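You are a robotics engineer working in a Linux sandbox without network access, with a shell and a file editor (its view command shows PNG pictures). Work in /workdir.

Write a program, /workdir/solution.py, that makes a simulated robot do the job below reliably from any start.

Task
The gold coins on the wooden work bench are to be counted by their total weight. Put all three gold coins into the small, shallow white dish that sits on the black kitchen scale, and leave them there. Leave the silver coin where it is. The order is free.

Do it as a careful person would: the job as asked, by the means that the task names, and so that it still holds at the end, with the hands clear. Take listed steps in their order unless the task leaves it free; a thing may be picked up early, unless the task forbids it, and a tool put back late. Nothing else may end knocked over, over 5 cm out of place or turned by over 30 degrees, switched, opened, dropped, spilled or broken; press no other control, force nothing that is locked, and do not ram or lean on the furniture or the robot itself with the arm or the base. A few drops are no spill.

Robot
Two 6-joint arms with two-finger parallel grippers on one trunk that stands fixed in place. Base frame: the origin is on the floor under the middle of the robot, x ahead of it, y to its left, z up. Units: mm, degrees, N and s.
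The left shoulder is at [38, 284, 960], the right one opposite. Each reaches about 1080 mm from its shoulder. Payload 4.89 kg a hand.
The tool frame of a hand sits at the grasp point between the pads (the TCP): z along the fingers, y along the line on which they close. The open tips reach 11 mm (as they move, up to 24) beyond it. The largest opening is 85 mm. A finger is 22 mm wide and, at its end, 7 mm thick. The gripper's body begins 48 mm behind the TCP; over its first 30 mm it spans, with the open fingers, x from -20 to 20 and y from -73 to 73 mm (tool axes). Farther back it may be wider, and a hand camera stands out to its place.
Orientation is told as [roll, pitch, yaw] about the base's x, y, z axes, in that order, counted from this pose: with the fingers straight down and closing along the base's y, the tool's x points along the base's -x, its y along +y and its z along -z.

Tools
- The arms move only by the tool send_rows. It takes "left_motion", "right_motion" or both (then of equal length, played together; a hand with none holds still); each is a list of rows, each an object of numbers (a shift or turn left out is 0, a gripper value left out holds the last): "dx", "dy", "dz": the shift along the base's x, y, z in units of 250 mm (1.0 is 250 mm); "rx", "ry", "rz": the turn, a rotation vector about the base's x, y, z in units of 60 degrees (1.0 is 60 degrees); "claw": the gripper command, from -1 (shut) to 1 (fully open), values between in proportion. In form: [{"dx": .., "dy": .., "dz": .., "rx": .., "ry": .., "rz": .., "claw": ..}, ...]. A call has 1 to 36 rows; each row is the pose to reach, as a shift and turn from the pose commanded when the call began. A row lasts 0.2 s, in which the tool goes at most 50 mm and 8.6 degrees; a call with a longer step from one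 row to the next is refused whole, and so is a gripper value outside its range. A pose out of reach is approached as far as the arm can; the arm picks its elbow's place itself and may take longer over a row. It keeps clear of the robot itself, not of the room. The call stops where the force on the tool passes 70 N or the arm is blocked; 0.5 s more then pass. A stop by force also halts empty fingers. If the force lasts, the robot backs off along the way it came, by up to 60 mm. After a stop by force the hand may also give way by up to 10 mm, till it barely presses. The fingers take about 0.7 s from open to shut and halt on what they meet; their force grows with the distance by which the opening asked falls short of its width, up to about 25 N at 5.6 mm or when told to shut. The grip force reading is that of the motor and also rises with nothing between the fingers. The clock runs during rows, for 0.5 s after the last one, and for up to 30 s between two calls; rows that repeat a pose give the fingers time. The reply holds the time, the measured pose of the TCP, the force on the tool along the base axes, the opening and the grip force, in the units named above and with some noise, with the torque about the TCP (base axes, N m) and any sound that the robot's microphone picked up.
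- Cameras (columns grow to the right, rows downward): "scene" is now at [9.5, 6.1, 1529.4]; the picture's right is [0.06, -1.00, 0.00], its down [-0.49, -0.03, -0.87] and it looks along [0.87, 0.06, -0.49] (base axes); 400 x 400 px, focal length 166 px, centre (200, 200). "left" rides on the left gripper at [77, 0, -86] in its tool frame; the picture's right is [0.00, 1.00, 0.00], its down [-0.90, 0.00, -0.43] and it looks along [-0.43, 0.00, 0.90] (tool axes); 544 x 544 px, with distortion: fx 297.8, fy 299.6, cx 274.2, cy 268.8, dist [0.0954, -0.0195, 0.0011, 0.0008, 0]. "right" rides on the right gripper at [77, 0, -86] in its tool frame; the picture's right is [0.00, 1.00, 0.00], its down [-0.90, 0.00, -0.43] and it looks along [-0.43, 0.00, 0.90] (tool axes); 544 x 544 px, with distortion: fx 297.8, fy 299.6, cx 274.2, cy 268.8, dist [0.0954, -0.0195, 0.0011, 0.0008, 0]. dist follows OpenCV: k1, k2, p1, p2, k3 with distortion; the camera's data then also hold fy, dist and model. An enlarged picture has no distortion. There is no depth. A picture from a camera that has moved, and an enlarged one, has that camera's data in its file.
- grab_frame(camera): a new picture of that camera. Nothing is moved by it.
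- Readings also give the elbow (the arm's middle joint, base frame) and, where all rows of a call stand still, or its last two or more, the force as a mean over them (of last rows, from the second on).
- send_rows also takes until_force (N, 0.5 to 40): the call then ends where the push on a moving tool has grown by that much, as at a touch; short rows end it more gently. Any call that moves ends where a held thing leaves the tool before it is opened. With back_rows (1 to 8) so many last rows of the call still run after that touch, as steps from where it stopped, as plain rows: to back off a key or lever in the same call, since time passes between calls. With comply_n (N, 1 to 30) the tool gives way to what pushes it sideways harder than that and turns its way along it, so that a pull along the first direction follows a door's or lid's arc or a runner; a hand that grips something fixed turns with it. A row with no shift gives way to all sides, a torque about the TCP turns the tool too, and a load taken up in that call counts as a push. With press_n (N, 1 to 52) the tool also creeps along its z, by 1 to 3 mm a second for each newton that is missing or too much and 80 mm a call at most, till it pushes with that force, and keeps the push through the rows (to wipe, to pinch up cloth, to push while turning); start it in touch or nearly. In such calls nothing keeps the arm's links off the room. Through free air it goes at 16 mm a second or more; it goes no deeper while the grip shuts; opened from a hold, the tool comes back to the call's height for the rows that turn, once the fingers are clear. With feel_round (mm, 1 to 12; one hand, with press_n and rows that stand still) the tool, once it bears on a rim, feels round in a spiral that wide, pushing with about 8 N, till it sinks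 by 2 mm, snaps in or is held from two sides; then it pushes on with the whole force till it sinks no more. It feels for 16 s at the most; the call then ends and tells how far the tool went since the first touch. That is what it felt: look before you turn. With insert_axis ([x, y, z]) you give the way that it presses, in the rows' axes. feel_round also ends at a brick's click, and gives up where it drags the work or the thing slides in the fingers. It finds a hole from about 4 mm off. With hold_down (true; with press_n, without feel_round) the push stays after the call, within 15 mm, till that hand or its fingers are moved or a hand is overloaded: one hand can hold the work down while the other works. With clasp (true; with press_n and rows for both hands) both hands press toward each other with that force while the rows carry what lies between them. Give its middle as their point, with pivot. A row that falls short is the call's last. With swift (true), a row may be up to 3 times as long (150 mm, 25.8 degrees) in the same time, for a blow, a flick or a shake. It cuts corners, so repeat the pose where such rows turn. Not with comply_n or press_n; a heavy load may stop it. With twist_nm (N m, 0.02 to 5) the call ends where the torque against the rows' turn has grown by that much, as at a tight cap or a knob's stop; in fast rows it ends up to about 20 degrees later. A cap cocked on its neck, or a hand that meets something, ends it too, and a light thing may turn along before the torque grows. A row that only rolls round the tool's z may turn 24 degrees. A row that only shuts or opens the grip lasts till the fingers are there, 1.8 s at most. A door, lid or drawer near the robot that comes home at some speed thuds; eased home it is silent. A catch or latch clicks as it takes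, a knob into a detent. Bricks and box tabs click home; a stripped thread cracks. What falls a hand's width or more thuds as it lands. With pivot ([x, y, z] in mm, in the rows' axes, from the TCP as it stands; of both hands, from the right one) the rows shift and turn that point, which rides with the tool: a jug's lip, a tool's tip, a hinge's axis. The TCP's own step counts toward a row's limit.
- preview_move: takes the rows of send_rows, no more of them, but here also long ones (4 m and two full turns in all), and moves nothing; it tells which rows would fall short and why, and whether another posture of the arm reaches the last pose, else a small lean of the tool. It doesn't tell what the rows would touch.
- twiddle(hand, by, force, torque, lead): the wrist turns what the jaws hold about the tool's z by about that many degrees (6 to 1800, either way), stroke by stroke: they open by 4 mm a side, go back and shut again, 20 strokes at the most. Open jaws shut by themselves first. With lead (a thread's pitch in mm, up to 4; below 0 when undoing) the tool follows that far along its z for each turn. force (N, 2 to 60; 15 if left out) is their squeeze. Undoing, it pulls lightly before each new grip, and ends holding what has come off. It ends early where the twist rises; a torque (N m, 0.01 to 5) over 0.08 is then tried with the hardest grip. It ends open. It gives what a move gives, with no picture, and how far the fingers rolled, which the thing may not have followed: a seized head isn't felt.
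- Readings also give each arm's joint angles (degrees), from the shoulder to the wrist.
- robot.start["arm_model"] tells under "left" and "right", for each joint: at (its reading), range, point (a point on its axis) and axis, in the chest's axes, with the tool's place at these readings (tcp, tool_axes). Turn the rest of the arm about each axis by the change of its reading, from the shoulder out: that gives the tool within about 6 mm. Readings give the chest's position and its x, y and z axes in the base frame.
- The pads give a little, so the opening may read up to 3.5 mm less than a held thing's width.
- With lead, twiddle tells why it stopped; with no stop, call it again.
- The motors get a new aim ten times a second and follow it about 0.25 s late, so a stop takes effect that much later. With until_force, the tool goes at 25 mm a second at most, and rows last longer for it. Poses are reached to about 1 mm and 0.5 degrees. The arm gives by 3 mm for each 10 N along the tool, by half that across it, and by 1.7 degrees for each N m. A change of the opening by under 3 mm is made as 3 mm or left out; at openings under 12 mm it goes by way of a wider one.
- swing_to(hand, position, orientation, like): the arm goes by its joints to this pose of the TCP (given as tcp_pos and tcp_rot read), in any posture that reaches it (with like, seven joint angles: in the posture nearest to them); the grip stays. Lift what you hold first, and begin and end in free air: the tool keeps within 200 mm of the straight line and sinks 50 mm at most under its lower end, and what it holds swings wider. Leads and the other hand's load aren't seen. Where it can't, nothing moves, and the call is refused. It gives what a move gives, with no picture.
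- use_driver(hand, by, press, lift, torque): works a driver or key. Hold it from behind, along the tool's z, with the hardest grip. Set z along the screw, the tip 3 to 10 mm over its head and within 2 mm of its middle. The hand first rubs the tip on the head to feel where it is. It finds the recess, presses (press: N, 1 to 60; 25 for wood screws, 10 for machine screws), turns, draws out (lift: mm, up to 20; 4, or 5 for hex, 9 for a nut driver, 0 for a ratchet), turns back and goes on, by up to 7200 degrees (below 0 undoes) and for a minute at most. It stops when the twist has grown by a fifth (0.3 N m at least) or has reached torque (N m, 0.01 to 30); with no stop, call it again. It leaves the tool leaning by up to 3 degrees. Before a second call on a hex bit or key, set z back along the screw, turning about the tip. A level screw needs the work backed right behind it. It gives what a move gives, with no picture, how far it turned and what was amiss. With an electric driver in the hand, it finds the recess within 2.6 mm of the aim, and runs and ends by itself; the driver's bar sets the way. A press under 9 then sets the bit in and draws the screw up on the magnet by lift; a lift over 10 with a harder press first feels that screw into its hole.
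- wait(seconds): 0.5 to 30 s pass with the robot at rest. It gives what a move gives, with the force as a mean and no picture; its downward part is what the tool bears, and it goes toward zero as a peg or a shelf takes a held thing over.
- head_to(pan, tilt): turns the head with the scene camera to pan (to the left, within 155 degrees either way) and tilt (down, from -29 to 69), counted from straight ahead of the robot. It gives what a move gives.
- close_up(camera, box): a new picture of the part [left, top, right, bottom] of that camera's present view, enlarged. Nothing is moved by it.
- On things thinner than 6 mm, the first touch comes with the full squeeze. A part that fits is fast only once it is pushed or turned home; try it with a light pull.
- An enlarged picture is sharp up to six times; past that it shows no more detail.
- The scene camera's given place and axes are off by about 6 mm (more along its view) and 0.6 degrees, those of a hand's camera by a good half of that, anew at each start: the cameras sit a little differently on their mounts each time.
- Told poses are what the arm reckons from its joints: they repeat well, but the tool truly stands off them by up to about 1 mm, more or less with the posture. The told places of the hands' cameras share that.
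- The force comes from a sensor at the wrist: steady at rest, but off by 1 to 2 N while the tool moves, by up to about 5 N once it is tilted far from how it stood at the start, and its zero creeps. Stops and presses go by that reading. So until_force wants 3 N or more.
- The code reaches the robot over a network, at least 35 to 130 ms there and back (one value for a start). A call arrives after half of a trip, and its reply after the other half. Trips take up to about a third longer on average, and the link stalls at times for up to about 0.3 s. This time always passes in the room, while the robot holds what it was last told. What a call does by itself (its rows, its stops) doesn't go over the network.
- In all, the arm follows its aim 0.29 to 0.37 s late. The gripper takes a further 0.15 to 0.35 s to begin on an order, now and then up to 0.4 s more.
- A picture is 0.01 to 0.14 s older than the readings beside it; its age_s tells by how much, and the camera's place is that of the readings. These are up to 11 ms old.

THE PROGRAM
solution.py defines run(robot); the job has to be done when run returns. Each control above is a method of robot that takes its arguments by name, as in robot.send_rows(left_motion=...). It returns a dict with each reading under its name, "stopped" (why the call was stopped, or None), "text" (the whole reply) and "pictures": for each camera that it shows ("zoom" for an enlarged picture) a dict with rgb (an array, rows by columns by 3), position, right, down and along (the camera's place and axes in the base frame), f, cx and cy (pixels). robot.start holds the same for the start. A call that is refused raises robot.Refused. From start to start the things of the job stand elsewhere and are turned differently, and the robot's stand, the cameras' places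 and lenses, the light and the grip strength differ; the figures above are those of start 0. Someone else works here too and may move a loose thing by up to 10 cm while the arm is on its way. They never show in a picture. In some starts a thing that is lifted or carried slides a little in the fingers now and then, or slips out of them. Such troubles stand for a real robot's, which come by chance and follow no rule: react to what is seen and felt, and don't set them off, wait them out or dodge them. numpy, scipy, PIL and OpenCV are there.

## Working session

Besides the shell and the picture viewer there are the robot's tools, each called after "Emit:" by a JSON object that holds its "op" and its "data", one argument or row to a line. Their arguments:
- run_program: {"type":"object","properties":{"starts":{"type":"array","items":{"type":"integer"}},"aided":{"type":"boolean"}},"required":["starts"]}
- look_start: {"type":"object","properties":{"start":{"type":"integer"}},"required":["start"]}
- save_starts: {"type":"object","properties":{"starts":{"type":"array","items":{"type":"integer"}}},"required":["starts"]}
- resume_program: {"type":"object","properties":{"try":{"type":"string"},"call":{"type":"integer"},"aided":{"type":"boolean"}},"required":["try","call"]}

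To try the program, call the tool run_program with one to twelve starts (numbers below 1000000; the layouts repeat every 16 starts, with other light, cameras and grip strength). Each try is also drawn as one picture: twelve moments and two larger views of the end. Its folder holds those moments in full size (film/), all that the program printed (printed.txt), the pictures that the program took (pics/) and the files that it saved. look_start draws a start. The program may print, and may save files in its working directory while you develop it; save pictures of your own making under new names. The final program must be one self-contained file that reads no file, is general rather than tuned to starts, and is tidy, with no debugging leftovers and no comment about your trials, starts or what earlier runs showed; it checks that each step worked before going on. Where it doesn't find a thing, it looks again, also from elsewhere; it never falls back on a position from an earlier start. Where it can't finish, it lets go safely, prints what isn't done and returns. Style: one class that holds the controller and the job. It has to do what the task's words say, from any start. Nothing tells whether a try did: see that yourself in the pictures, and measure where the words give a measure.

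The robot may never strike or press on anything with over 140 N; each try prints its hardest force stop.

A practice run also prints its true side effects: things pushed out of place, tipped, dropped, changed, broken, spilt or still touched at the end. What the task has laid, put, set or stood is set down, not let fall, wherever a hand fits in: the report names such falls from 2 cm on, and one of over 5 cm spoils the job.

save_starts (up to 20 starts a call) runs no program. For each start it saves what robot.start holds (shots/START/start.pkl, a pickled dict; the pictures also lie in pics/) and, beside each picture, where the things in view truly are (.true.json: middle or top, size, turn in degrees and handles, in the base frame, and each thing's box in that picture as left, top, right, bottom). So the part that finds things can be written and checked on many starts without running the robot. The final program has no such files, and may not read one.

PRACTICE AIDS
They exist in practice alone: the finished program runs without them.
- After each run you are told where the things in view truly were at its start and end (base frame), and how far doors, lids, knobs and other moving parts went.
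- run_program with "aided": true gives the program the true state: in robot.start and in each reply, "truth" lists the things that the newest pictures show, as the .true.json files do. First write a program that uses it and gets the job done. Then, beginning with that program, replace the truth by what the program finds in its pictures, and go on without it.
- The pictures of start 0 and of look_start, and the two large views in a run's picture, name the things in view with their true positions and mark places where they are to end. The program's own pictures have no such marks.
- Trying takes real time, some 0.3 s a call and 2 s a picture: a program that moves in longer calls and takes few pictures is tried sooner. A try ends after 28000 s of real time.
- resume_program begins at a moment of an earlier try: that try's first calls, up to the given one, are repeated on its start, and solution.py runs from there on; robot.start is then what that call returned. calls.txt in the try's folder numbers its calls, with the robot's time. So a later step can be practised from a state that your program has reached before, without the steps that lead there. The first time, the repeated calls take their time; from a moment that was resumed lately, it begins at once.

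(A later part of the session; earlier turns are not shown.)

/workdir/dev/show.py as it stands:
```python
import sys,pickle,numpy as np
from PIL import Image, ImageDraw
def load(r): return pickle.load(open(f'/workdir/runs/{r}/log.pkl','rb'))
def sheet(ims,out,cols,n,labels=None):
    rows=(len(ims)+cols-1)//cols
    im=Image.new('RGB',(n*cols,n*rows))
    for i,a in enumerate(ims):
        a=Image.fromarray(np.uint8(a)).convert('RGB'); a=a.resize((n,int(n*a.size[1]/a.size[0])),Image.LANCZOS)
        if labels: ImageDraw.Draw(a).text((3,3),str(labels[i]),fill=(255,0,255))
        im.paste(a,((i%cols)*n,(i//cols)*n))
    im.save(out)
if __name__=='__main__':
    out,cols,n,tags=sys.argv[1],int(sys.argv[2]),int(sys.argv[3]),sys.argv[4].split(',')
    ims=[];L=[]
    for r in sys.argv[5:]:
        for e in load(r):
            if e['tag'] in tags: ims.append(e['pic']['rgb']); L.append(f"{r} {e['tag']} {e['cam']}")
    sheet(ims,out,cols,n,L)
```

Emit:
{"op": "run_program", "data": {
  "starts": [17,19,20,21,22,24,25,26,27,29,30,31],
  "aided": true
}}

```text
start 17: the program ran to its end; ended at 82 s after 59 calls; force stops 0; side effects: none; picture: runs/011_start17/film.png
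truly, at the start (base frame, mm): coin middle [819.0, -270.0, 801.0], turned 46.0 degrees; cake dish top [920.0, -71.0, 822.0], turned -90.0 degrees; coin middle [805.0, 67.0, 801.0], turned -95.0 degrees; coin middle [912.0, -351.0, 801.0], turned -70.0 degrees; kitchen scale tare button middle [814.0, -126.0, 819.0], slid to -0.0 (shut 0.0, open 2.0); coin middle [840.0, 199.0, 801.0], turned -90.0 degrees
truly, at the end (base frame, mm): coin middle [920.0, -71.0, 825.0], turned 53.0 degrees; cake dish top [920.0, -71.0, 822.0], turned -90.0 degrees; coin middle [920.0, -71.0, 827.0], turned -102.0 degrees; coin middle [920.0, -70.0, 823.0], turned -56.0 degrees
truly, parts that move: kitchen scale tare button slides from 0 (shut) to 2 (open) mm: -0 at the start, -0 to -0 on the way, -0 at the end; clip drawer slides from 0 (shut) to 328 (open) mm: 0 at the start, 0 to 0 on the way, 0 at the end; cup sealer power switch turns from -10 (shut) to 10 (open) degrees: -10 at the start, -10 to -10 on the way, -10 at the end; tea spoon drawer slides from 0 (shut) to 328 (open) mm: 0 at the start, 0 to 0 on the way, 0 at the end; cup sealer lever turns from 0 (shut) to 44 (open) degrees: -0 at the start, -0 to -0 on the way, -0 at the end; sesame mill drawer slides from 0 (shut) to 74 (open) mm: 0 at the start, 0 to 0 on the way, 0 at the end; cake press lever turns from 0 (shut) to 44 (open) degrees: -0 at the start, -0 to -0 on the way, -0 at the end; sesame mill crank turns from 0 (shut) to 360 (open) degrees: -0 at the start, -0 to -0 on the way, -0 at the end
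33 r [305.  60.] d -1.2 z 799.9 24.9 HELD carried [317.  50.] None True set 825.9 True  [([0, 1, 1], 0)]
53 r [311.  60.] d -1.0 z 799.8 24.9 HELD carried [317.  50.] None True set 829.2 True  [([0, 0, 3], 0), ([0, 1, 1], 0)]
73 r [343.  57.] d -1.3 z 799.8 24.9 HELD carried [337.  50.] None True set 830.4 True  [([0, 0, 3], 0), ([0, 0, 5], 0), ([0, 1, 1], 0)]

start 19: the program ran to its end; ended at 137 s after 84 calls; force stops 0; side effects: none; picture: runs/011_start19/film.png
truly, at the start (base frame, mm): coin middle [735.0, -321.0, 801.0], turned 19.0 degrees; cake dish top [870.0, -139.0, 822.0], turned -90.0 degrees; coin middle [797.0, 56.0, 801.0], turned -157.0 degrees; coin middle [890.0, -402.0, 801.0], turned -98.0 degrees; air conditioner panel colder button middle [357.0, -734.0, 1192.0], slid to -0.0 (shut 0.0, open 3.0); coin middle [790.0, 131.0, 801.0], turned -90.0 degrees
truly, at the end (base frame, mm): coin middle [869.0, -137.0, 825.0], turned 18.0 degrees; cake dish top [870.0, -139.0, 822.0], turned -90.0 degrees; coin middle [870.0, -139.0, 827.0], turned 174.0 degrees
truly, parts that move: air conditioner panel colder button slides from 0 (shut) to 3 (open) mm: -0 at the start, -0 to -0 on the way, -0 at the end; kitchen scale tare button slides from 0 (shut) to 2 (open) mm: -0 at the start, -0 to -0 on the way, -0 at the end; clip drawer slides from 0 (shut) to 328 (open) mm: 0 at the start, 0 to 0 on the way, 0 at the end; cup sealer power switch turns from -10 (shut) to 10 (open) degrees: -10 at the start, -10 to -10 on the way, -10 at the end; cup sealer lever turns from 0 (shut) to 44 (open) degrees: -0 at the start, -0 to -0 on the way, -0 at the end; tea spoon drawer slides from 0 (shut) to 328 (open) mm: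 0 at the start, 0 to 0 on the way, 0 at the end; sesame mill drawer slides from 0 (shut) to 74 (open) mm: 0 at the start, 0 to 0 on the way, 0 at the end; sesame mill crank turns from 0 (shut) to 360 (open) degrees: -0 at the start, -0 to -0 on the way, -0 at the end
34 r [301.  60.] d -1.5 z 800.0 24.7 HELD carried [299.  50.] stopped in row 13 (right hand): the held thing left the tool; the commanded pose is now the measured one False LOST now [ 882. -267.  801.]
59 r [26. 54.] d -1.1 z 800.1 24.7 HELD carried [44. 50.] None True set 825.7 True  [([-1, 1, 1], 0)]
92 r [308.  60.] d -1.6 z 800.1 24.7 HELD carried [309.  50.] None True set 829.1 True  [([-1, 2, 3], 0), ([-1, 1, 1], 0)]
127 l [39. 60.] d -2.0 z 799.8 24.7 HELD carried [ 5. 50.] None True set 830.1 True  [([-1, 2, 3], 0), ([0, 0, 5], 0), ([-1, 1, 1], 0)]

start 20: the program ran to its end; ended at 97 s after 62 calls; force stops 0; side effects: none; picture: runs/011_start20/film.png
truly, at the start (base frame, mm): coin middle [613.0, -113.0, 801.0], turned 10.0 degrees; cake dish top [752.0, 50.0, 822.0], turned -90.0 degrees; coin middle [736.0, 271.0, 801.0], turned -165.0 degrees; coin middle [786.0, -209.0, 801.0], turned 67.0 degrees; coin middle [672.0, 320.0, 801.0], turned -90.0 degrees; kitchen scale tare button middle [646.0, -5.0, 819.0], slid to -0.0 (shut 0.0, open 2.0); sauce dish middle [752.0, 50.0, 830.0], turned -90.0 degrees; stiff noodle dough bar middle [900.0, 360.0, 821.0], turned -86.0 degrees; kitchen scale middle [732.0, 50.0, 809.0], turned -90.0 degrees; stiff noodle dough bar middle [955.0, 360.0, 821.0], turned -91.0 degrees
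truly, at the end (base frame, mm): cake dish top [752.0, 50.0, 822.0], turned -90.0 degrees; coin middle [751.0, 49.0, 827.0], turned -161.0 degrees; coin middle [672.0, 320.0, 801.0], turned -90.0 degrees
truly, parts that move: kitchen scale tare button slides from 0 (shut) to 2 (open) mm: -0 at the start, -0 to -0 on the way, -0 at the end; tea spoon drawer slides from 0 (shut) to 328 (open) mm: 0 at the start, 0 to 0 on the way, 0 at the end; cup sealer power switch turns from -10 (shut) to 10 (open) degrees: -10 at the start, -10 to -10 on the way, -10 at the end; clip drawer slides from 0 (shut) to 328 (open) mm: 0 at the start, 0 to 0 on the way, 0 at the end; cup sealer lever turns from 0 (shut) to 44 (open) degrees: -0 at the start, -0 to -0 on the way, -0 at the end; cake press lever turns from 0 (shut) to 44 (open) degrees: -0 at the start, -0 to -0 on the way, -0 at the end; pastry tool drawer slides from 0 (shut) to 328 (open) mm: 0 at the start, 0 to 0 on the way, 0 at the end; noodle press crank turns from 0 (shut) to 360 (open) degrees: 0 at the start, 0 to 0 on the way, 0 at the end
33 r [316.  60.] d -1.4 z 799.8 24.7 HELD carried [314.  50.] None True set 826.3 True  [([0, 1, 1], 0)]
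53 r [319.  60.] d -0.9 z 799.7 24.7 HELD carried [319.  50.] None True set 828.4 True  [([-1, 0, 3], 0), ([0, 1, 1], 0)]
88 l [48. 60.] d -1.8 z 800.0 24.7 HELD carried [47. 50.] None True set 830.1 True  [([-1, 0, 3], 0), ([-1, -1, 5], 0), ([0, 1, 1], 0)]

start 21: the program ran to its end; ended at 104 s after 79 calls; force stops 0; side effects: scale tare was pressed out of turn; picture: runs/011_start21/film.png
truly, at the start (base frame, mm): coin middle [731.0, -49.0, 801.0], turned 149.0 degrees; cake dish top [920.0, 7.0, 822.0], turned -90.0 degrees; coin middle [754.0, 133.0, 801.0], turned -126.0 degrees; coin middle [860.0, -223.0, 801.0], turned -100.0 degrees; coin middle [840.0, 277.0, 801.0], turned -90.0 degrees; takeaway cup middle [1030.0, -340.0, 848.0], turned -90.0 degrees; takeaway cup middle [1030.0, -440.0, 848.0], turned -90.0 degrees; kitchen scale tare button middle [814.0, -48.0, 819.0], slid to -0.0 (shut 0.0, open 2.0)
truly, at the end (base frame, mm): cake dish top [920.0, 7.0, 822.0], turned -90.0 degrees; coin middle [919.0, 6.0, 827.0], turned -144.0 degrees; coin middle [918.0, 8.0, 823.0], turned -78.0 degrees
truly, parts that move: kitchen scale tare button slides from 0 (shut) to 2 (open) mm: -0 at the start, -0 to 0.5 on the way, -0 at the end; tea spoon drawer slides from 0 (shut) to 328 (open) mm: 0 at the start, 0 to 0 on the way, 0 at the end; cup sealer power switch turns from -10 (shut) to 10 (open) degrees: -10 at the start, -10 to -10 on the way, -10 at the end; clip drawer slides from 0 (shut) to 328 (open) mm: 0 at the start, 0 to 0 on the way, 0 at the end; cup sealer lever turns from 0 (shut) to 44 (open) degrees: -0 at the start, -0 to -0 on the way, -0 at the end; cake press lever turns from 0 (shut)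 to 44 (open) degrees: -0 at the start, -0 to -0 on the way, -0 at the end; sesame mill drawer slides from 0 (shut) to 74 (open) mm: 0 at the start, 0 to 0 on the way, 0 at the end; pastry tool drawer slides from 0 (shut) to 328 (open) mm: 0 at the start, 0 to 0 on the way, 0 at the end
30 r [314.  60.] d -1.6 z 799.9 24.9 HELD carried [336.  50.] None True set 825.6 True  [([-2, 1, 1], 0)]
52 r [324.  60.] d -1.1 z 799.5 24.9 HELD carried [336.  50.] stopped in row 9 (right hand): the held thing left the tool; the commanded pose is now the measured one False LOST now [817. -25. 819.]
76 l [20. 60.] d -1.8 z 818.1 24.9 HELD carried [19. 50.] None True set 827.8 True  [([-1, 0, 3], 0), ([-2, 1, 1], 0)]
95 l [43. 60.] d -0.9 z 799.8 24.9 HELD carried [24. 50.] None True set 830.0 True  [([-1, 0, 3], 0), ([-1, -1, 5], 0), ([-2, 1, 1], 0)]

start 22: the program ran to its end; ended at 130 s after 84 calls; force stops 0; side effects: none; picture: runs/011_start22/film.png
truly, at the start (base frame, mm): coin middle [738.0, -205.0, 801.0], turned 35.0 degrees; cake dish top [870.0, -27.0, 822.0], turned -90.0 degrees; coin middle [682.0, 182.0, 801.0], turned 172.0 degrees; coin middle [875.0, -288.0, 801.0], turned -108.0 degrees; coin middle [790.0, 243.0, 801.0], turned -90.0 degrees; kitchen scale tare button middle [764.0, -82.0, 819.0], slid to -0.0 (shut 0.0, open 2.0); kitchen scale middle [850.0, -27.0, 809.0], turned -90.0 degrees; sauce dish middle [870.0, -27.0, 830.0], turned -90.0 degrees
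truly, at the end (base frame, mm): cake dish top [870.0, -27.0, 822.0], turned -90.0 degrees; coin middle [869.0, -28.0, 827.0], turned 170.0 degrees
truly, parts that move: kitchen scale tare button slides from 0 (shut) to 2 (open) mm: -0 at the start, -0 to -0 on the way, -0 at the end; cup sealer power switch turns from -10 (shut) to 10 (open) degrees: -10 at the start, -10 to -10 on the way, -10 at the end; clip drawer slides from 0 (shut) to 328 (open) mm: 0 at the start, 0 to 0 on the way, 0 at the end; tea spoon drawer slides from 0 (shut) to 328 (open) mm: 0 at the start, 0 to 0 on the way, 0 at the end; cup sealer lever turns from 0 (shut) to 44 (open) degrees: -0 at the start, -0 to -0 on the way, -0 at the end; sesame mill drawer slides from 0 (shut) to 74 (open) mm: 0 at the start, 0 to 0 on the way, 0 at the end; cake press lever turns from 0 (shut) to 44 (open) degrees: -0 at the start, -0 to -0 on the way, -0 at the end; pastry tool drawer slides from 0 (shut) to 328 (open) mm: 0 at the start, 0 to 0 on the way, 0 at the end
33 r [309.  60.] d -1.4 z 799.7 24.8 HELD carried [316.  50.] stopped in row 11 (right hand): the held thing left the tool; the commanded pose is now the measured one False LOST now [ 873. -192.  801.]
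57 r [56. 60.] d -1.2 z 800.0 24.8 HELD carried [56. 50.] None True set 825.2 True  [([0, -1, 1], 0)]
88 r [318.  60.] d -1.5 z 800.0 24.8 HELD carried [316.  50.] None True set 827.2 True  [([-1, 1, 3], 0), ([0, -1, 1], 0)]
122 l [39. 60.] d -2.0 z 799.9 24.8 HELD carried [36. 50.] None True set 829.6 True  [([-1, 1, 3], 0), ([-1, -1, 5], 0), ([0, -1, 1], 0)]

start 24: the program ran to its end; ended at 98 s after 63 calls; force stops 0; side effects: none; picture: runs/011_start24/film.png
truly, at the start (base frame, mm): coin middle [680.0, -232.0, 801.0], turned 164.0 degrees; cake dish top [870.0, 17.0, 822.0], turned -90.0 degrees; coin middle [714.0, 136.0, 801.0], turned -113.0 degrees; coin middle [847.0, -326.0, 801.0], turned 124.0 degrees; kitchen scale tare button middle [764.0, -38.0, 819.0], slid to -0.0 (shut 0.0, open 2.0); takeaway cup middle [980.0, -340.0, 848.0], turned -90.0 degrees; takeaway cup middle [980.0, -440.0, 848.0], turned -90.0 degrees; coin middle [790.0, 287.0, 801.0], turned -90.0 degrees; sauce dish middle [870.0, 17.0, 830.0], turned -90.0 degrees; kitchen scale middle [850.0, 17.0, 809.0], turned -90.0 degrees; clip drawer middle [846.0, -428.0, 667.0], slid to 0.0 (shut 0.0, open 328.0)
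truly, at the end (base frame, mm): coin middle [869.0, 17.0, 825.0], turned 171.0 degrees; cake dish top [870.0, 17.0, 822.0], turned -90.0 degrees; coin middle [869.0, 16.0, 827.0], turned -112.0 degrees; coin middle [869.0, 17.0, 823.0], turned 139.0 degrees
truly, parts that move: kitchen scale tare button slides from 0 (shut) to 2 (open) mm: -0 at the start, -0 to -0 on the way, -0 at the end; clip drawer slides from 0 (shut) to 328 (open) mm: 0 at the start, 0 to 0 on the way, 0 at the end; cup sealer power switch turns from -10 (shut) to 10 (open) degrees: -10 at the start, -10 to -10 on the way, -10 at the end; tea spoon drawer slides from 0 (shut) to 328 (open) mm: 0 at the start, 0 to 0 on the way, 0 at the end; cup sealer lever turns from 0 (shut) to 44 (open) degrees: -0 at the start, -0 to -0 on the way, -0 at the end; cake press lever turns from 0 (shut) to 44 (open) degrees: -0 at the start, -0 to -0 on the way, -0 at the end; sesame mill drawer slides from 0 (shut) to 74 (open) mm: 0 at the start, 0 to 0 on the way, 0 at the end; pastry tool drawer slides from 0 (shut) to 328 (open) mm: 0 at the start, 0 to 0 on the way, 0 at the end
34 r [307.  60.] d -1.3 z 800.0 24.8 HELD carried [323.  50.] None True set 826.1 True  [([-1, 0, 1], 0)]
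54 r [317.  60.] d -0.8 z 799.9 24.8 HELD carried [323.  50.] None True set 827.7 True  [([-1, 0, 3], 0), ([-1, 0, 1], 0)]
89 l [37. 60.] d -1.4 z 800.3 24.8 HELD carried [39. 50.] None True set 829.8 True  [([-1, 0, 3], 0), ([-1, -1, 5], 0), ([-1, 0, 1], 0)]

start 25: the program ran to its end; ended at 125 s after 82 calls; force stops 0; side effects: none; picture: runs/011_start25/film.png
truly, at the start (base frame, mm): coin middle [712.0, -153.0, 801.0], turned -109.0 degrees; cake dish top [798.0, 50.0, 822.0], turned -90.0 degrees; coin middle [666.0, 196.0, 801.0], turned -71.0 degrees; coin middle [734.0, -239.0, 801.0], turned -21.0 degrees; coin middle [718.0, 320.0, 801.0], turned -90.0 degrees; kitchen scale tare button middle [692.0, -5.0, 819.0], slid to -0.0 (shut 0.0, open 2.0); kitchen scale middle [778.0, 50.0, 809.0], turned -90.0 degrees; sauce dish middle [798.0, 50.0, 830.0], turned -90.0 degrees
truly, at the end (base frame, mm): coin middle [797.0, 51.0, 825.0], turned -108.0 degrees; cake dish top [798.0, 50.0, 822.0], turned -90.0 degrees; coin middle [798.0, 51.0, 827.0], turned -71.0 degrees; coin middle [797.0, 51.0, 823.0], turned -15.0 degrees; coin middle [718.0, 320.0, 801.0], turned -90.0 degrees
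truly, parts that move: kitchen scale tare button slides from 0 (shut) to 2 (open) mm: -0 at the start, -0 to -0 on the way, -0 at the end; tea spoon drawer slides from 0 (shut) to 328 (open) mm: 0 at the start, 0 to 0 on the way, 0 at the end; clip drawer slides from 0 (shut) to 328 (open) mm: 0 at the start, 0 to 0 on the way, 0 at the end; cup sealer power switch turns from -10 (shut) to 10 (open) degrees: -10 at the start, -10 to -10 on the way, -10 at the end; cake press lever turns from 0 (shut) to 44 (open) degrees: -0 at the start, -0 to -0 on the way, -0 at the end; pastry tool drawer slides from 0 (shut) to 328 (open) mm: 0 at the start, 0 to 0 on the way, 0 at the end
34 r [315.  60.] d -1.5 z 799.9 24.8 HELD carried [317.  50.] stopped in row 7 (right hand): the held thing left the tool; the commanded pose is now the measured one False LOST now [ 741. -205.  801.]
61 r [318.  60.] d -1.5 z 800.0 24.8 HELD carried [317.  50.] None True set 826.4 True  [([-1, 1, 1], 0)]
82 r [317.  60.] d -1.0 z 799.9 24.8 HELD carried [317.  50.] None True set 828.3 True  [([-1, 1, 3], 0), ([-1, 1, 1], 0)]
116 l [305.  60.] d -1.4 z 800.0 24.8 HELD carried [303.  50.] None True set 830.3 True  [([-1, 1, 3], 0), ([0, 1, 5], 0), ([-1, 1, 1], 0)]

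start 26: the program ran to its end; ended at 170 s after 104 calls; force stops 0; side effects: none; picture: runs/011_start26/film.png
truly, at the start (base frame, mm): coin middle [751.0, -210.0, 801.0], turned -78.0 degrees; cake dish top [920.0, 38.0, 822.0], turned -90.0 degrees; coin middle [850.0, 221.0, 801.0], turned -113.0 degrees; coin middle [896.0, -262.0, 801.0], turned -165.0 degrees
truly, at the end (base frame, mm): coin middle [921.0, 38.0, 825.0], turned -53.0 degrees; cake dish top [920.0, 38.0, 822.0], turned -90.0 degrees; coin middle [920.0, 39.0, 827.0], turned -69.0 degrees; coin middle [919.0, 36.0, 823.0], turned -161.0 degrees
truly, parts that move: cup sealer power switch turns from -10 (shut) to 10 (open) degrees: -10 at the start, -10 to -10 on the way, -10 at the end; tea spoon drawer slides from 0 (shut) to 328 (open) mm: 0 at the start, 0 to 0 on the way, 0 at the end; clip drawer slides from 0 (shut) to 328 (open) mm: 0 at the start, 0 to 0 on the way, 0 at the end; cup sealer lever turns from 0 (shut) to 44 (open) degrees: -0 at the start, -0 to -0 on the way, -0 at the end; sesame mill drawer slides from 0 (shut) to 74 (open) mm: 0 at the start, 0 to 0 on the way, 0 at the end; cake press lever turns from 0 (shut) to 44 (open) degrees: -0 at the start, -0 to -0 on the way, -0 at the end; kitchen scale tare button slides from 0 (shut) to 2 (open) mm: -0 at the start, -0 to -0 on the way, -0 at the end; pastry tool drawer slides from 0 (shut) to 328 (open) mm: 0 at the start, 0 to 0 on the way, 0 at the end
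37 r [311.  60.] d -1.6 z 800.0 24.8 HELD carried [343.  50.] stopped in row 10 (right hand): the held thing left the tool; the commanded pose is now the measured one False LOST now [ 902. -182.  801.]
64 r [61. 60.] d -1.2 z 800.2 24.8 HELD carried [63. 50.] None True set 826.2 True  [([-1, -2, 1], 0)]
98 r [317.  60.] d -1.3 z 800.0 24.8 HELD carried [343.  50.] None True set 828.5 True  [([1, 0, 3], 0), ([-1, -2, 1], 0)]
137 l [46. 60.] d -1.9 z 800.4 24.8 HELD carried [36. 50.] stopped in row 9 (left hand): the held thing left the tool; the commanded pose is now the measured one False LOST now [884. 139. 801.]
162 l [276.  60.] d -1.1 z 800.1 24.8 HELD carried [276.  50.] None True set 830.2 True  [([1, 0, 3], 0), ([0, 1, 5], 0), ([-1, -2, 1], 0)]

start 27: the program ran to its end; ended at 110 s after 66 calls; force stops 0; side effects: none; picture: runs/011_start27/film.png
truly, at the start (base frame, mm): coin middle [896.0, 3.0, 801.0], turned -39.0 degrees; cake dish top [920.0, 153.0, 822.0], turned -90.0 degrees; coin middle [723.0, 256.0, 801.0], turned -86.0 degrees; coin middle [913.0, -191.0, 801.0], turned 71.0 degrees; kitchen scale tare button middle [814.0, 98.0, 819.0], slid to -0.0 (shut 0.0, open 2.0)
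truly, at the end (base frame, mm): coin middle [919.0, 152.0, 825.0], turned -49.0 degrees; cake dish top [920.0, 153.0, 822.0], turned -90.0 degrees; coin middle [919.0, 152.0, 827.0], turned -85.0 degrees; coin middle [918.0, 154.0, 823.0], turned 115.0 degrees
truly, parts that move: kitchen scale tare button slides from 0 (shut) to 2 (open) mm: -0 at the start, -0 to -0 on the way, -0 at the end; cup sealer power switch turns from -10 (shut) to 10 (open) degrees: -10 at the start, -10 to -10 on the way, -10 at the end; tea spoon drawer slides from 0 (shut) to 328 (open) mm: 0 at the start, 0 to 0 on the way, 0 at the end; clip drawer slides from 0 (shut) to 328 (open) mm: 0 at the start, 0 to 0 on the way, 0 at the end; cup sealer lever turns from 0 (shut) to 44 (open) degrees: -0 at the start, -0 to -0 on the way, -0 at the end; sesame mill drawer slides from 0 (shut) to 74 (open) mm: 0 at the start, 0 to 0 on the way, 0 at the end; cake press lever turns from 0 (shut) to 44 (open) degrees: -0 at the start, -0 to -0 on the way, -0 at the end; pastry tool drawer slides from 0 (shut) to 328 (open) mm: 0 at the start, 0 to 0 on the way, 0 at the end
35 r [315.  60.] d -1.5 z 799.5 24.8 HELD carried [359.  50.] None True set 826.1 True  [([-2, 1, 1], 0)]
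68 r [72. 60.] d -1.0 z 799.6 24.8 HELD carried [64. 50.] None True set 827.8 True  [([-1, -1, 3], 0), ([-2, 1, 1], 0)]
101 l [46. 60.] d -1.0 z 800.1 24.8 HELD carried [48. 50.] None True set 829.7 True  [([-1, -1, 3], 0), ([-1, -1, 5], 0), ([-2, 1, 1], 0)]

start 29: the program ran to its end; ended at 97 s after 65 calls; force stops 0; side effects: none; picture: runs/011_start29/film.png
truly, at the start (base frame, mm): coin middle [822.0, -180.0, 801.0], turned 111.0 degrees; cake dish top [870.0, 76.0, 822.0], turned -90.0 degrees; coin middle [703.0, 203.0, 801.0], turned -149.0 degrees; coin middle [838.0, -268.0, 801.0], turned 141.0 degrees; coin middle [790.0, 346.0, 801.0], turned -90.0 degrees; kitchen scale tare button middle [764.0, 21.0, 819.0], slid to -0.0 (shut 0.0, open 2.0); kitchen scale middle [850.0, 76.0, 809.0], turned -90.0 degrees; sauce dish middle [870.0, 76.0, 830.0], turned -90.0 degrees
truly, at the end (base frame, mm): coin middle [871.0, 76.0, 825.0], turned 134.0 degrees; cake dish top [870.0, 76.0, 822.0], turned -90.0 degrees; coin middle [870.0, 70.0, 827.0], turned -135.0 degrees; coin middle [869.0, 77.0, 823.0], turned 166.0 degrees; coin middle [790.0, 346.0, 801.0], turned -90.0 degrees
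truly, parts that move: kitchen scale tare button slides from 0 (shut) to 2 (open) mm: -0 at the start, -0 to -0 on the way, -0 at the end; cup sealer power switch turns from -10 (shut) to 10 (open) degrees: -10 at the start, -10 to -10 on the way, -10 at the end; tea spoon drawer slides from 0 (shut) to 328 (open) mm: 0 at the start, 0 to 0 on the way, 0 at the end; clip drawer slides from 0 (shut) to 328 (open) mm: 0 at the start, 0 to 0 on the way, 0 at the end; cup sealer lever turns from 0 (shut) to 44 (open) degrees: -0 at the start, -0 to -0 on the way, -0 at the end; cake press lever turns from 0 (shut) to 44 (open) degrees: -0 at the start, -0 to -0 on the way, -0 at the end; pastry tool drawer slides from 0 (shut) to 328 (open) mm: 0 at the start, 0 to 0 on the way, 0 at the end; sesame mill drawer slides from 0 (shut) to 74 (open) mm: 0 at the start, 0 to 0 on the way, 0 at the end
35 r [311.  60.] d -1.7 z 799.8 24.7 HELD carried [336.  50.] None True set 826.5 True  [([-1, 1, 1], 0)]
56 r [312.  60.] d -0.9 z 799.9 24.7 HELD carried [336.  50.] None True set 827.8 True  [([0, 1, 3], 0), ([-1, 1, 1], 0)]
96 l [41. 60.] d -1.7 z 798.2 24.7 HELD carried [42. 50.] stopped in row 14 (left hand): the held thing left the tool; the commanded pose is now the measured one False LOST now None

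start 30: the program ran to its end; ended at 95 s after 62 calls; force stops 0; side effects: none; picture: runs/011_start30/film.png
truly, at the start (base frame, mm): coin middle [815.0, 0.0, 801.0], turned -154.0 degrees; cake dish top [870.0, 131.0, 822.0], turned -90.0 degrees; coin middle [811.0, 332.0, 801.0], turned -127.0 degrees; coin middle [878.0, -160.0, 801.0], turned -113.0 degrees; coin middle [790.0, 401.0, 801.0], turned -90.0 degrees; kitchen scale tare button middle [764.0, 76.0, 819.0], slid to -0.0 (shut 0.0, open 2.0); kitchen scale middle [850.0, 131.0, 809.0], turned -90.0 degrees; sauce dish middle [870.0, 131.0, 830.0], turned -90.0 degrees; stiff noodle dough bar middle [950.0, 360.0, 821.0], turned -86.0 degrees
truly, at the end (base frame, mm): cake dish top [870.0, 131.0, 822.0], turned -90.0 degrees; coin middle [869.0, 130.0, 827.0], turned -123.0 degrees; coin middle [790.0, 401.0, 801.0], turned -90.0 degrees
truly, parts that move: kitchen scale tare button slides from 0 (shut) to 2 (open) mm: -0 at the start, -0 to -0 on the way, -0 at the end; cup sealer power switch turns from -10 (shut) to 10 (open) degrees: -10 at the start, -10 to -10 on the way, -10 at the end; tea spoon drawer slides from 0 (shut) to 328 (open) mm: 0 at the start, 0 to 0 on the way, 0 at the end; cup sealer lever turns from 0 (shut) to 44 (open) degrees: -0 at the start, -0 to -0 on the way, -0 at the end; clip drawer slides from 0 (shut) to 328 (open) mm: 0 at the start, 0 to 0 on the way, 0 at the end; sesame mill drawer slides from 0 (shut) to 74 (open) mm: 0 at the start, 0 to 0 on the way, 0 at the end; cake press lever turns from 0 (shut) to 44 (open) degrees: -0 at the start, -0 to -0 on the way, -0 at the end; pastry tool drawer slides from 0 (shut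) to 328 (open) mm: 0 at the start, 0 to 0 on the way, 0 at the end
32 r [313.  60.] d -1.3 z 799.8 24.8 HELD carried [349.  50.] None True set 825.9 True  [([-1, 1, 1], 0)]
67 l [31. 60.] d -1.2 z 800.0 24.8 HELD carried [30. 50.] None True set 828.2 True  [([-1, -1, 3], 0), ([-1, 1, 1], 0)]
86 l [53. 60.] d -1.1 z 799.9 24.8 HELD carried [55. 50.] None True set 830.4 True  [([-1, -1, 3], 0), ([-1, -1, 5], 0), ([-1, 1, 1], 0)]

start 31: the program ran to its end; ended at 93 s after 62 calls; force stops 0; side effects: none; picture: runs/011_start31/film.png
truly, at the start (base frame, mm): coin middle [753.0, -80.0, 801.0], turned 15.0 degrees; cake dish top [870.0, 41.0, 822.0], turned -90.0 degrees; coin middle [779.0, 188.0, 801.0], turned -175.0 degrees; coin middle [869.0, -114.0, 801.0], turned -174.0 degrees
truly, at the end (base frame, mm): coin middle [869.0, 39.0, 825.0], turned 16.0 degrees; cake dish top [870.0, 41.0, 822.0], turned -90.0 degrees; coin middle [870.0, 42.0, 827.0], turned -177.0 degrees; coin middle [869.0, 40.0, 823.0], turned -176.0 degrees; coin middle [790.0, 311.0, 801.0], turned -90.0 degrees
truly, parts that move: kitchen scale tare button slides from 0 (shut) to 2 (open) mm: -0 at the start, -0 to -0 on the way, -0 at the end; cup sealer power switch turns from -10 (shut) to 10 (open) degrees: -10 at the start, -10 to -10 on the way, -10 at the end; clip drawer slides from 0 (shut) to 328 (open) mm: 0 at the start, 0 to 0 on the way, 0 at the end; tea spoon drawer slides from 0 (shut) to 328 (open) mm: 0 at the start, 0 to 0 on the way, 0 at the end; cup sealer lever turns from 0 (shut) to 44 (open) degrees: -0 at the start, -0 to -0 on the way, -0 at the end; sesame mill drawer slides from 0 (shut) to 74 (open) mm: 0 at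 the start, 0 to 0 on the way, 0 at the end; cake press lever turns from 0 (shut) to 44 (open) degrees: -0 at the start, -0 to -0 on the way, -0 at the end; pastry tool drawer slides from 0 (shut) to 328 (open) mm: 0 at the start, 0 to 0 on the way, 0 at the end
31 r [66. 60.] d -1.1 z 799.3 24.8 HELD carried [65. 50.] None True set 825.6 True  [([-1, -1, 1], 0)]
51 r [66. 60.] d -1.6 z 798.9 24.8 HELD carried [65. 50.] None True set 828.0 True  [([-1, -2, 3], 0), ([-1, -1, 1], 0)]
84 l [302.  60.] d -0.9 z 800.2 24.5 HELD carried [300.  50.] None True set 830.5 True  [([-1, -2, 3], 0), ([0, 1, 5], 0), ([-1, -1, 1], 0)]
```

```bash
cd /workdir && cat > /tmp/f.py <<'E'
import sys; sys.path.insert(0,'/workdir/dev')
from show import *
ims=[];L=[]
log=load('011_start21'); i=[k for k,e in enumerate(log) if e['tag']=='lost0'][0]
for e in log[i:i+11]:
    if e['tag'] in('lost0','lost','look','touch','after') or (e['tag']=='lostscenezoom' and len(ims)==2 and e is log[i+4]): ims.append(e['pic']['rgb']); L.append(e['tag'])
for r in ('011_start19','011_start26','011_start29'):
    log=load(r); i=[k for k,e in enumerate(log) if e['tag']=='lost0'][-1]
    for k in(1,4): ims.append(log[i+k]['pic']['rgb']); L.append(r+log[i+k]['tag'])
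sheet(ims,'/tmp/a.png',6,300,L)
import glob,json
for r in sorted(glob.glob('runs/01[01]_*')):
    log=load(r[5:]); T0=json.load(open(f'shots/{int(r.split("start")[1])%16}/pics/000_scene.true.json'))['things']
    a={tuple(t['centre']) for t in T0 if t['name']=='coin'}; b={tuple(t['centre']) for t in log[0]['truth'] if t['name']=='coin'}
    if a-b: print(r,a-b,b-a)
E
python /tmp/f.py
```

```text
runs/010_start7 {(840.0, 171.0, 801.0)} set()
runs/011_start17 {(840.0, 199.0, 801.0)} set()
runs/011_start19 {(790.0, 131.0, 801.0)} set()
runs/011_start21 {(840.0, 277.0, 801.0)} set()
runs/011_start22 {(790.0, 243.0, 801.0)} set()
runs/011_start26 {(840.0, 308.0, 801.0)} set()
```

View /tmp/a.png

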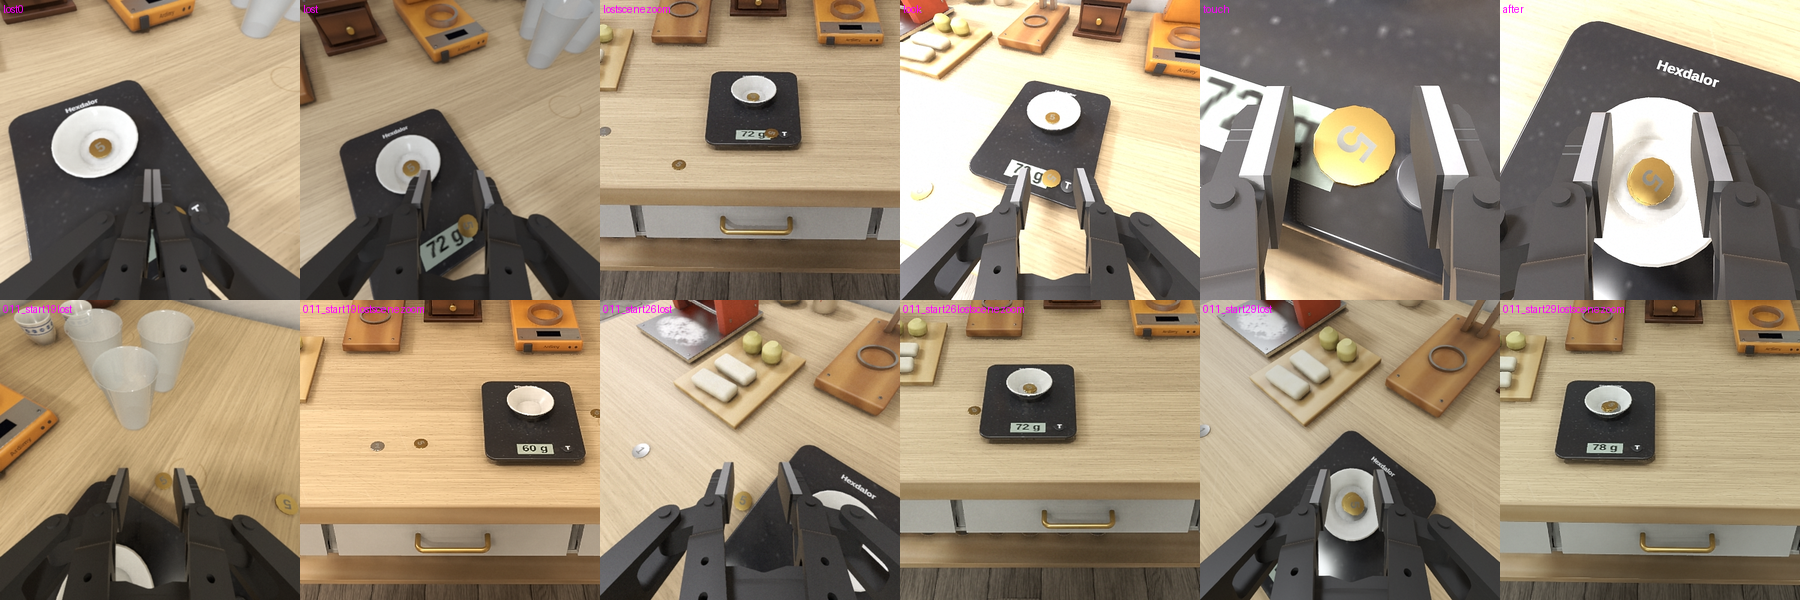

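```bash
cd /workdir && cat > dev/stats.py <<'E'
import sys; sys.path.insert(0,'/workdir/dev')
from show import *
import cv2,glob,json
from scipy import ndimage
def project(p,P):
    q=(P-p['position'])@np.array([p['right'],p['down'],p['along']]).T
    return p['f']*q[...,:2]/q[...,2:]+[p['cx'],p['cy']]
def mosaic(ps,z,o=(450,-650),shape=(700,1300)):
    P=np.stack([*np.meshgrid(o[0]+np.arange(shape[0]),o[1]+np.arange(shape[1]),indexing='ij'),np.full(shape,z)],-1).astype(float)
    out=np.zeros((*shape,3),np.uint8); best=np.zeros(shape)
    for p in ps:
        u=project(p,P).astype(np.float32); n=p['rgb'].shape[0]
        m=np.minimum(u,n-1-u).min(-1); im=cv2.remap(p['rgb'],u[...,0],u[...,1],cv2.INTER_LINEAR)
        out[m>best]=im[m>best]; best=np.maximum(best,m)
    return out,best>0
if __name__=='__main__':
  ims=[]
  for r in sorted(glob.glob('runs/01[01]_*')):
    log=load(r[5:]); ps=[e['pic'] for e in log if e['tag']=='scenezoom']
    T={tuple(t['centre']):t for e in log if e['tag']=='scenezoom' for t in e['truth'] if t['name']=='coin'}
    im,ok=mosaic(ps,802); L=np.log(im+8.0)
    wood=np.median(L[250:450][ok[250:450]],0)
    f=lambda c:np.array([c.mean(-1),(c[...,0]+c[...,1])/2-c[...,2],c[...,0]-c[...,1]]).T
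    s=f'{r[9:]:8} wood {f(wood).round(2)}'
    for c,t in T.items():
        i,j=int(c[0]-450),int(c[1]+650); pa=cv2.blur(L[i-35:i+35,j-35:j+35],(15,15)); d=np.linalg.norm(pa-wood,axis=-1); a,b=np.unravel_index(d[12:-12,12:-12].argmax(),(46,46))
        s+=f" | {'S' if t['yaw']==-90 else 'G'} {a-23},{b-23} {' '.join('%.2f'%v for v in f(pa[a+12,b+12]-wood))}"
    print(s); ims.append(im[::-1,::-1])
  from PIL import Image
  Image.fromarray(np.vstack([np.hstack(ims[i:i+3]) for i in(4,7,10,13)])).resize((1950,1400),Image.LANCZOS).save('/tmp/a.png')
E
python dev/stats.py
```

```text
start0   wood [5.13 0.3  0.13] | G -5,2 -0.66 0.34 0.12 | G -5,2 -0.64 0.35 0.11 | G -10,5 -0.71 0.38 0.12 | S -4,2 -0.31 -0.15 -0.05
start12  wood [5.16 0.35 0.17] | G -3,-1 -0.54 0.28 0.10 | G 1,-2 -0.51 0.24 0.10 | G -5,0 -0.64 0.30 0.11 | S 4,0 -0.18 -0.20 -0.07
start2   wood [5.22 0.33 0.15] | G 7,-18 -0.67 0.42 0.14 | G 10,-16 -0.48 0.29 0.09 | G 12,-22 -0.70 0.43 0.15 | S 17,-13 -0.23 -0.17 -0.05
start7   wood [5.2  0.32 0.14] | G 4,-10 -0.63 0.35 0.12 | G 0,-6 -0.57 0.33 0.10 | G 7,-8 -0.65 0.33 0.11
start17  wood [5.16 0.26 0.11] | G 0,-5 -0.68 0.31 0.10 | G 1,-6 -0.67 0.32 0.11 | G -3,-3 -0.69 0.32 0.11
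start19  wood [5.24 0.39 0.18] | G -3,2 -0.62 0.34 0.12 | G -1,-4 -0.65 0.35 0.13 | G -4,3 -0.65 0.35 0.12
start20  wood [5.28 0.26 0.1 ] | G 3,3 -0.65 0.34 0.11 | G 8,4 -0.64 0.33 0.11 | G -2,5 -0.71 0.38 0.13 | S 11,8 -0.31 -0.17 -0.06
start21  wood [5.21 0.25 0.11] | G -11,-10 -0.64 0.31 0.12 | G -10,-12 -0.57 0.29 0.10 | G -16,-7 -0.66 0.32 0.13
start22  wood [5.1  0.32 0.13] | G -11,-2 -0.64 0.31 0.11 | G -14,0 -0.59 0.28 0.11 | G -15,1 -0.64 0.31 0.11
start24  wood [5.2  0.28 0.12] | G 4,3 -0.63 0.31 0.10 | G -1,-3 -0.60 0.31 0.10 | G 5,4 -0.66 0.32 0.10
start25  wood [5.23 0.31 0.15] | G -19,-3 -0.67 0.32 0.12 | G -14,-7 -0.55 0.28 0.10 | G -18,-3 -0.61 0.29 0.10 | S -9,-6 -0.31 -0.16 -0.05
start26  wood [5.18 0.27 0.1 ] | G 8,2 -0.63 0.33 0.11 | G 9,3 -0.64 0.30 0.10 | G 9,-2 -0.65 0.34 0.12
start27  wood [5.25 0.26 0.11] | G 15,-10 -0.59 0.27 0.11 | G 10,-9 -0.52 0.25 0.09 | G 19,-10 -0.65 0.30 0.12
start29  wood [5.17 0.26 0.08] | G 0,2 -0.72 0.32 0.12 | G 10,2 -0.62 0.29 0.10 | G -1,8 -0.64 0.33 0.12 | S 16,4 -0.37 -0.16 -0.06
start30  wood [5.12 0.29 0.12] | G -13,8 -0.61 0.27 0.10 | G -16,4 -0.55 0.25 0.09 | G -13,12 -0.70 0.30 0.11 | S -14,3 -0.27 -0.18 -0.07
start31  wood [4.97 0.39 0.16] | G -2,-13 -0.71 0.38 0.13 | G -6,-14 -0.66 0.39 0.14 | G -4,-6 -0.76 0.41 0.13 | S 0,-11 -0.42 -0.13 -0.03
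```

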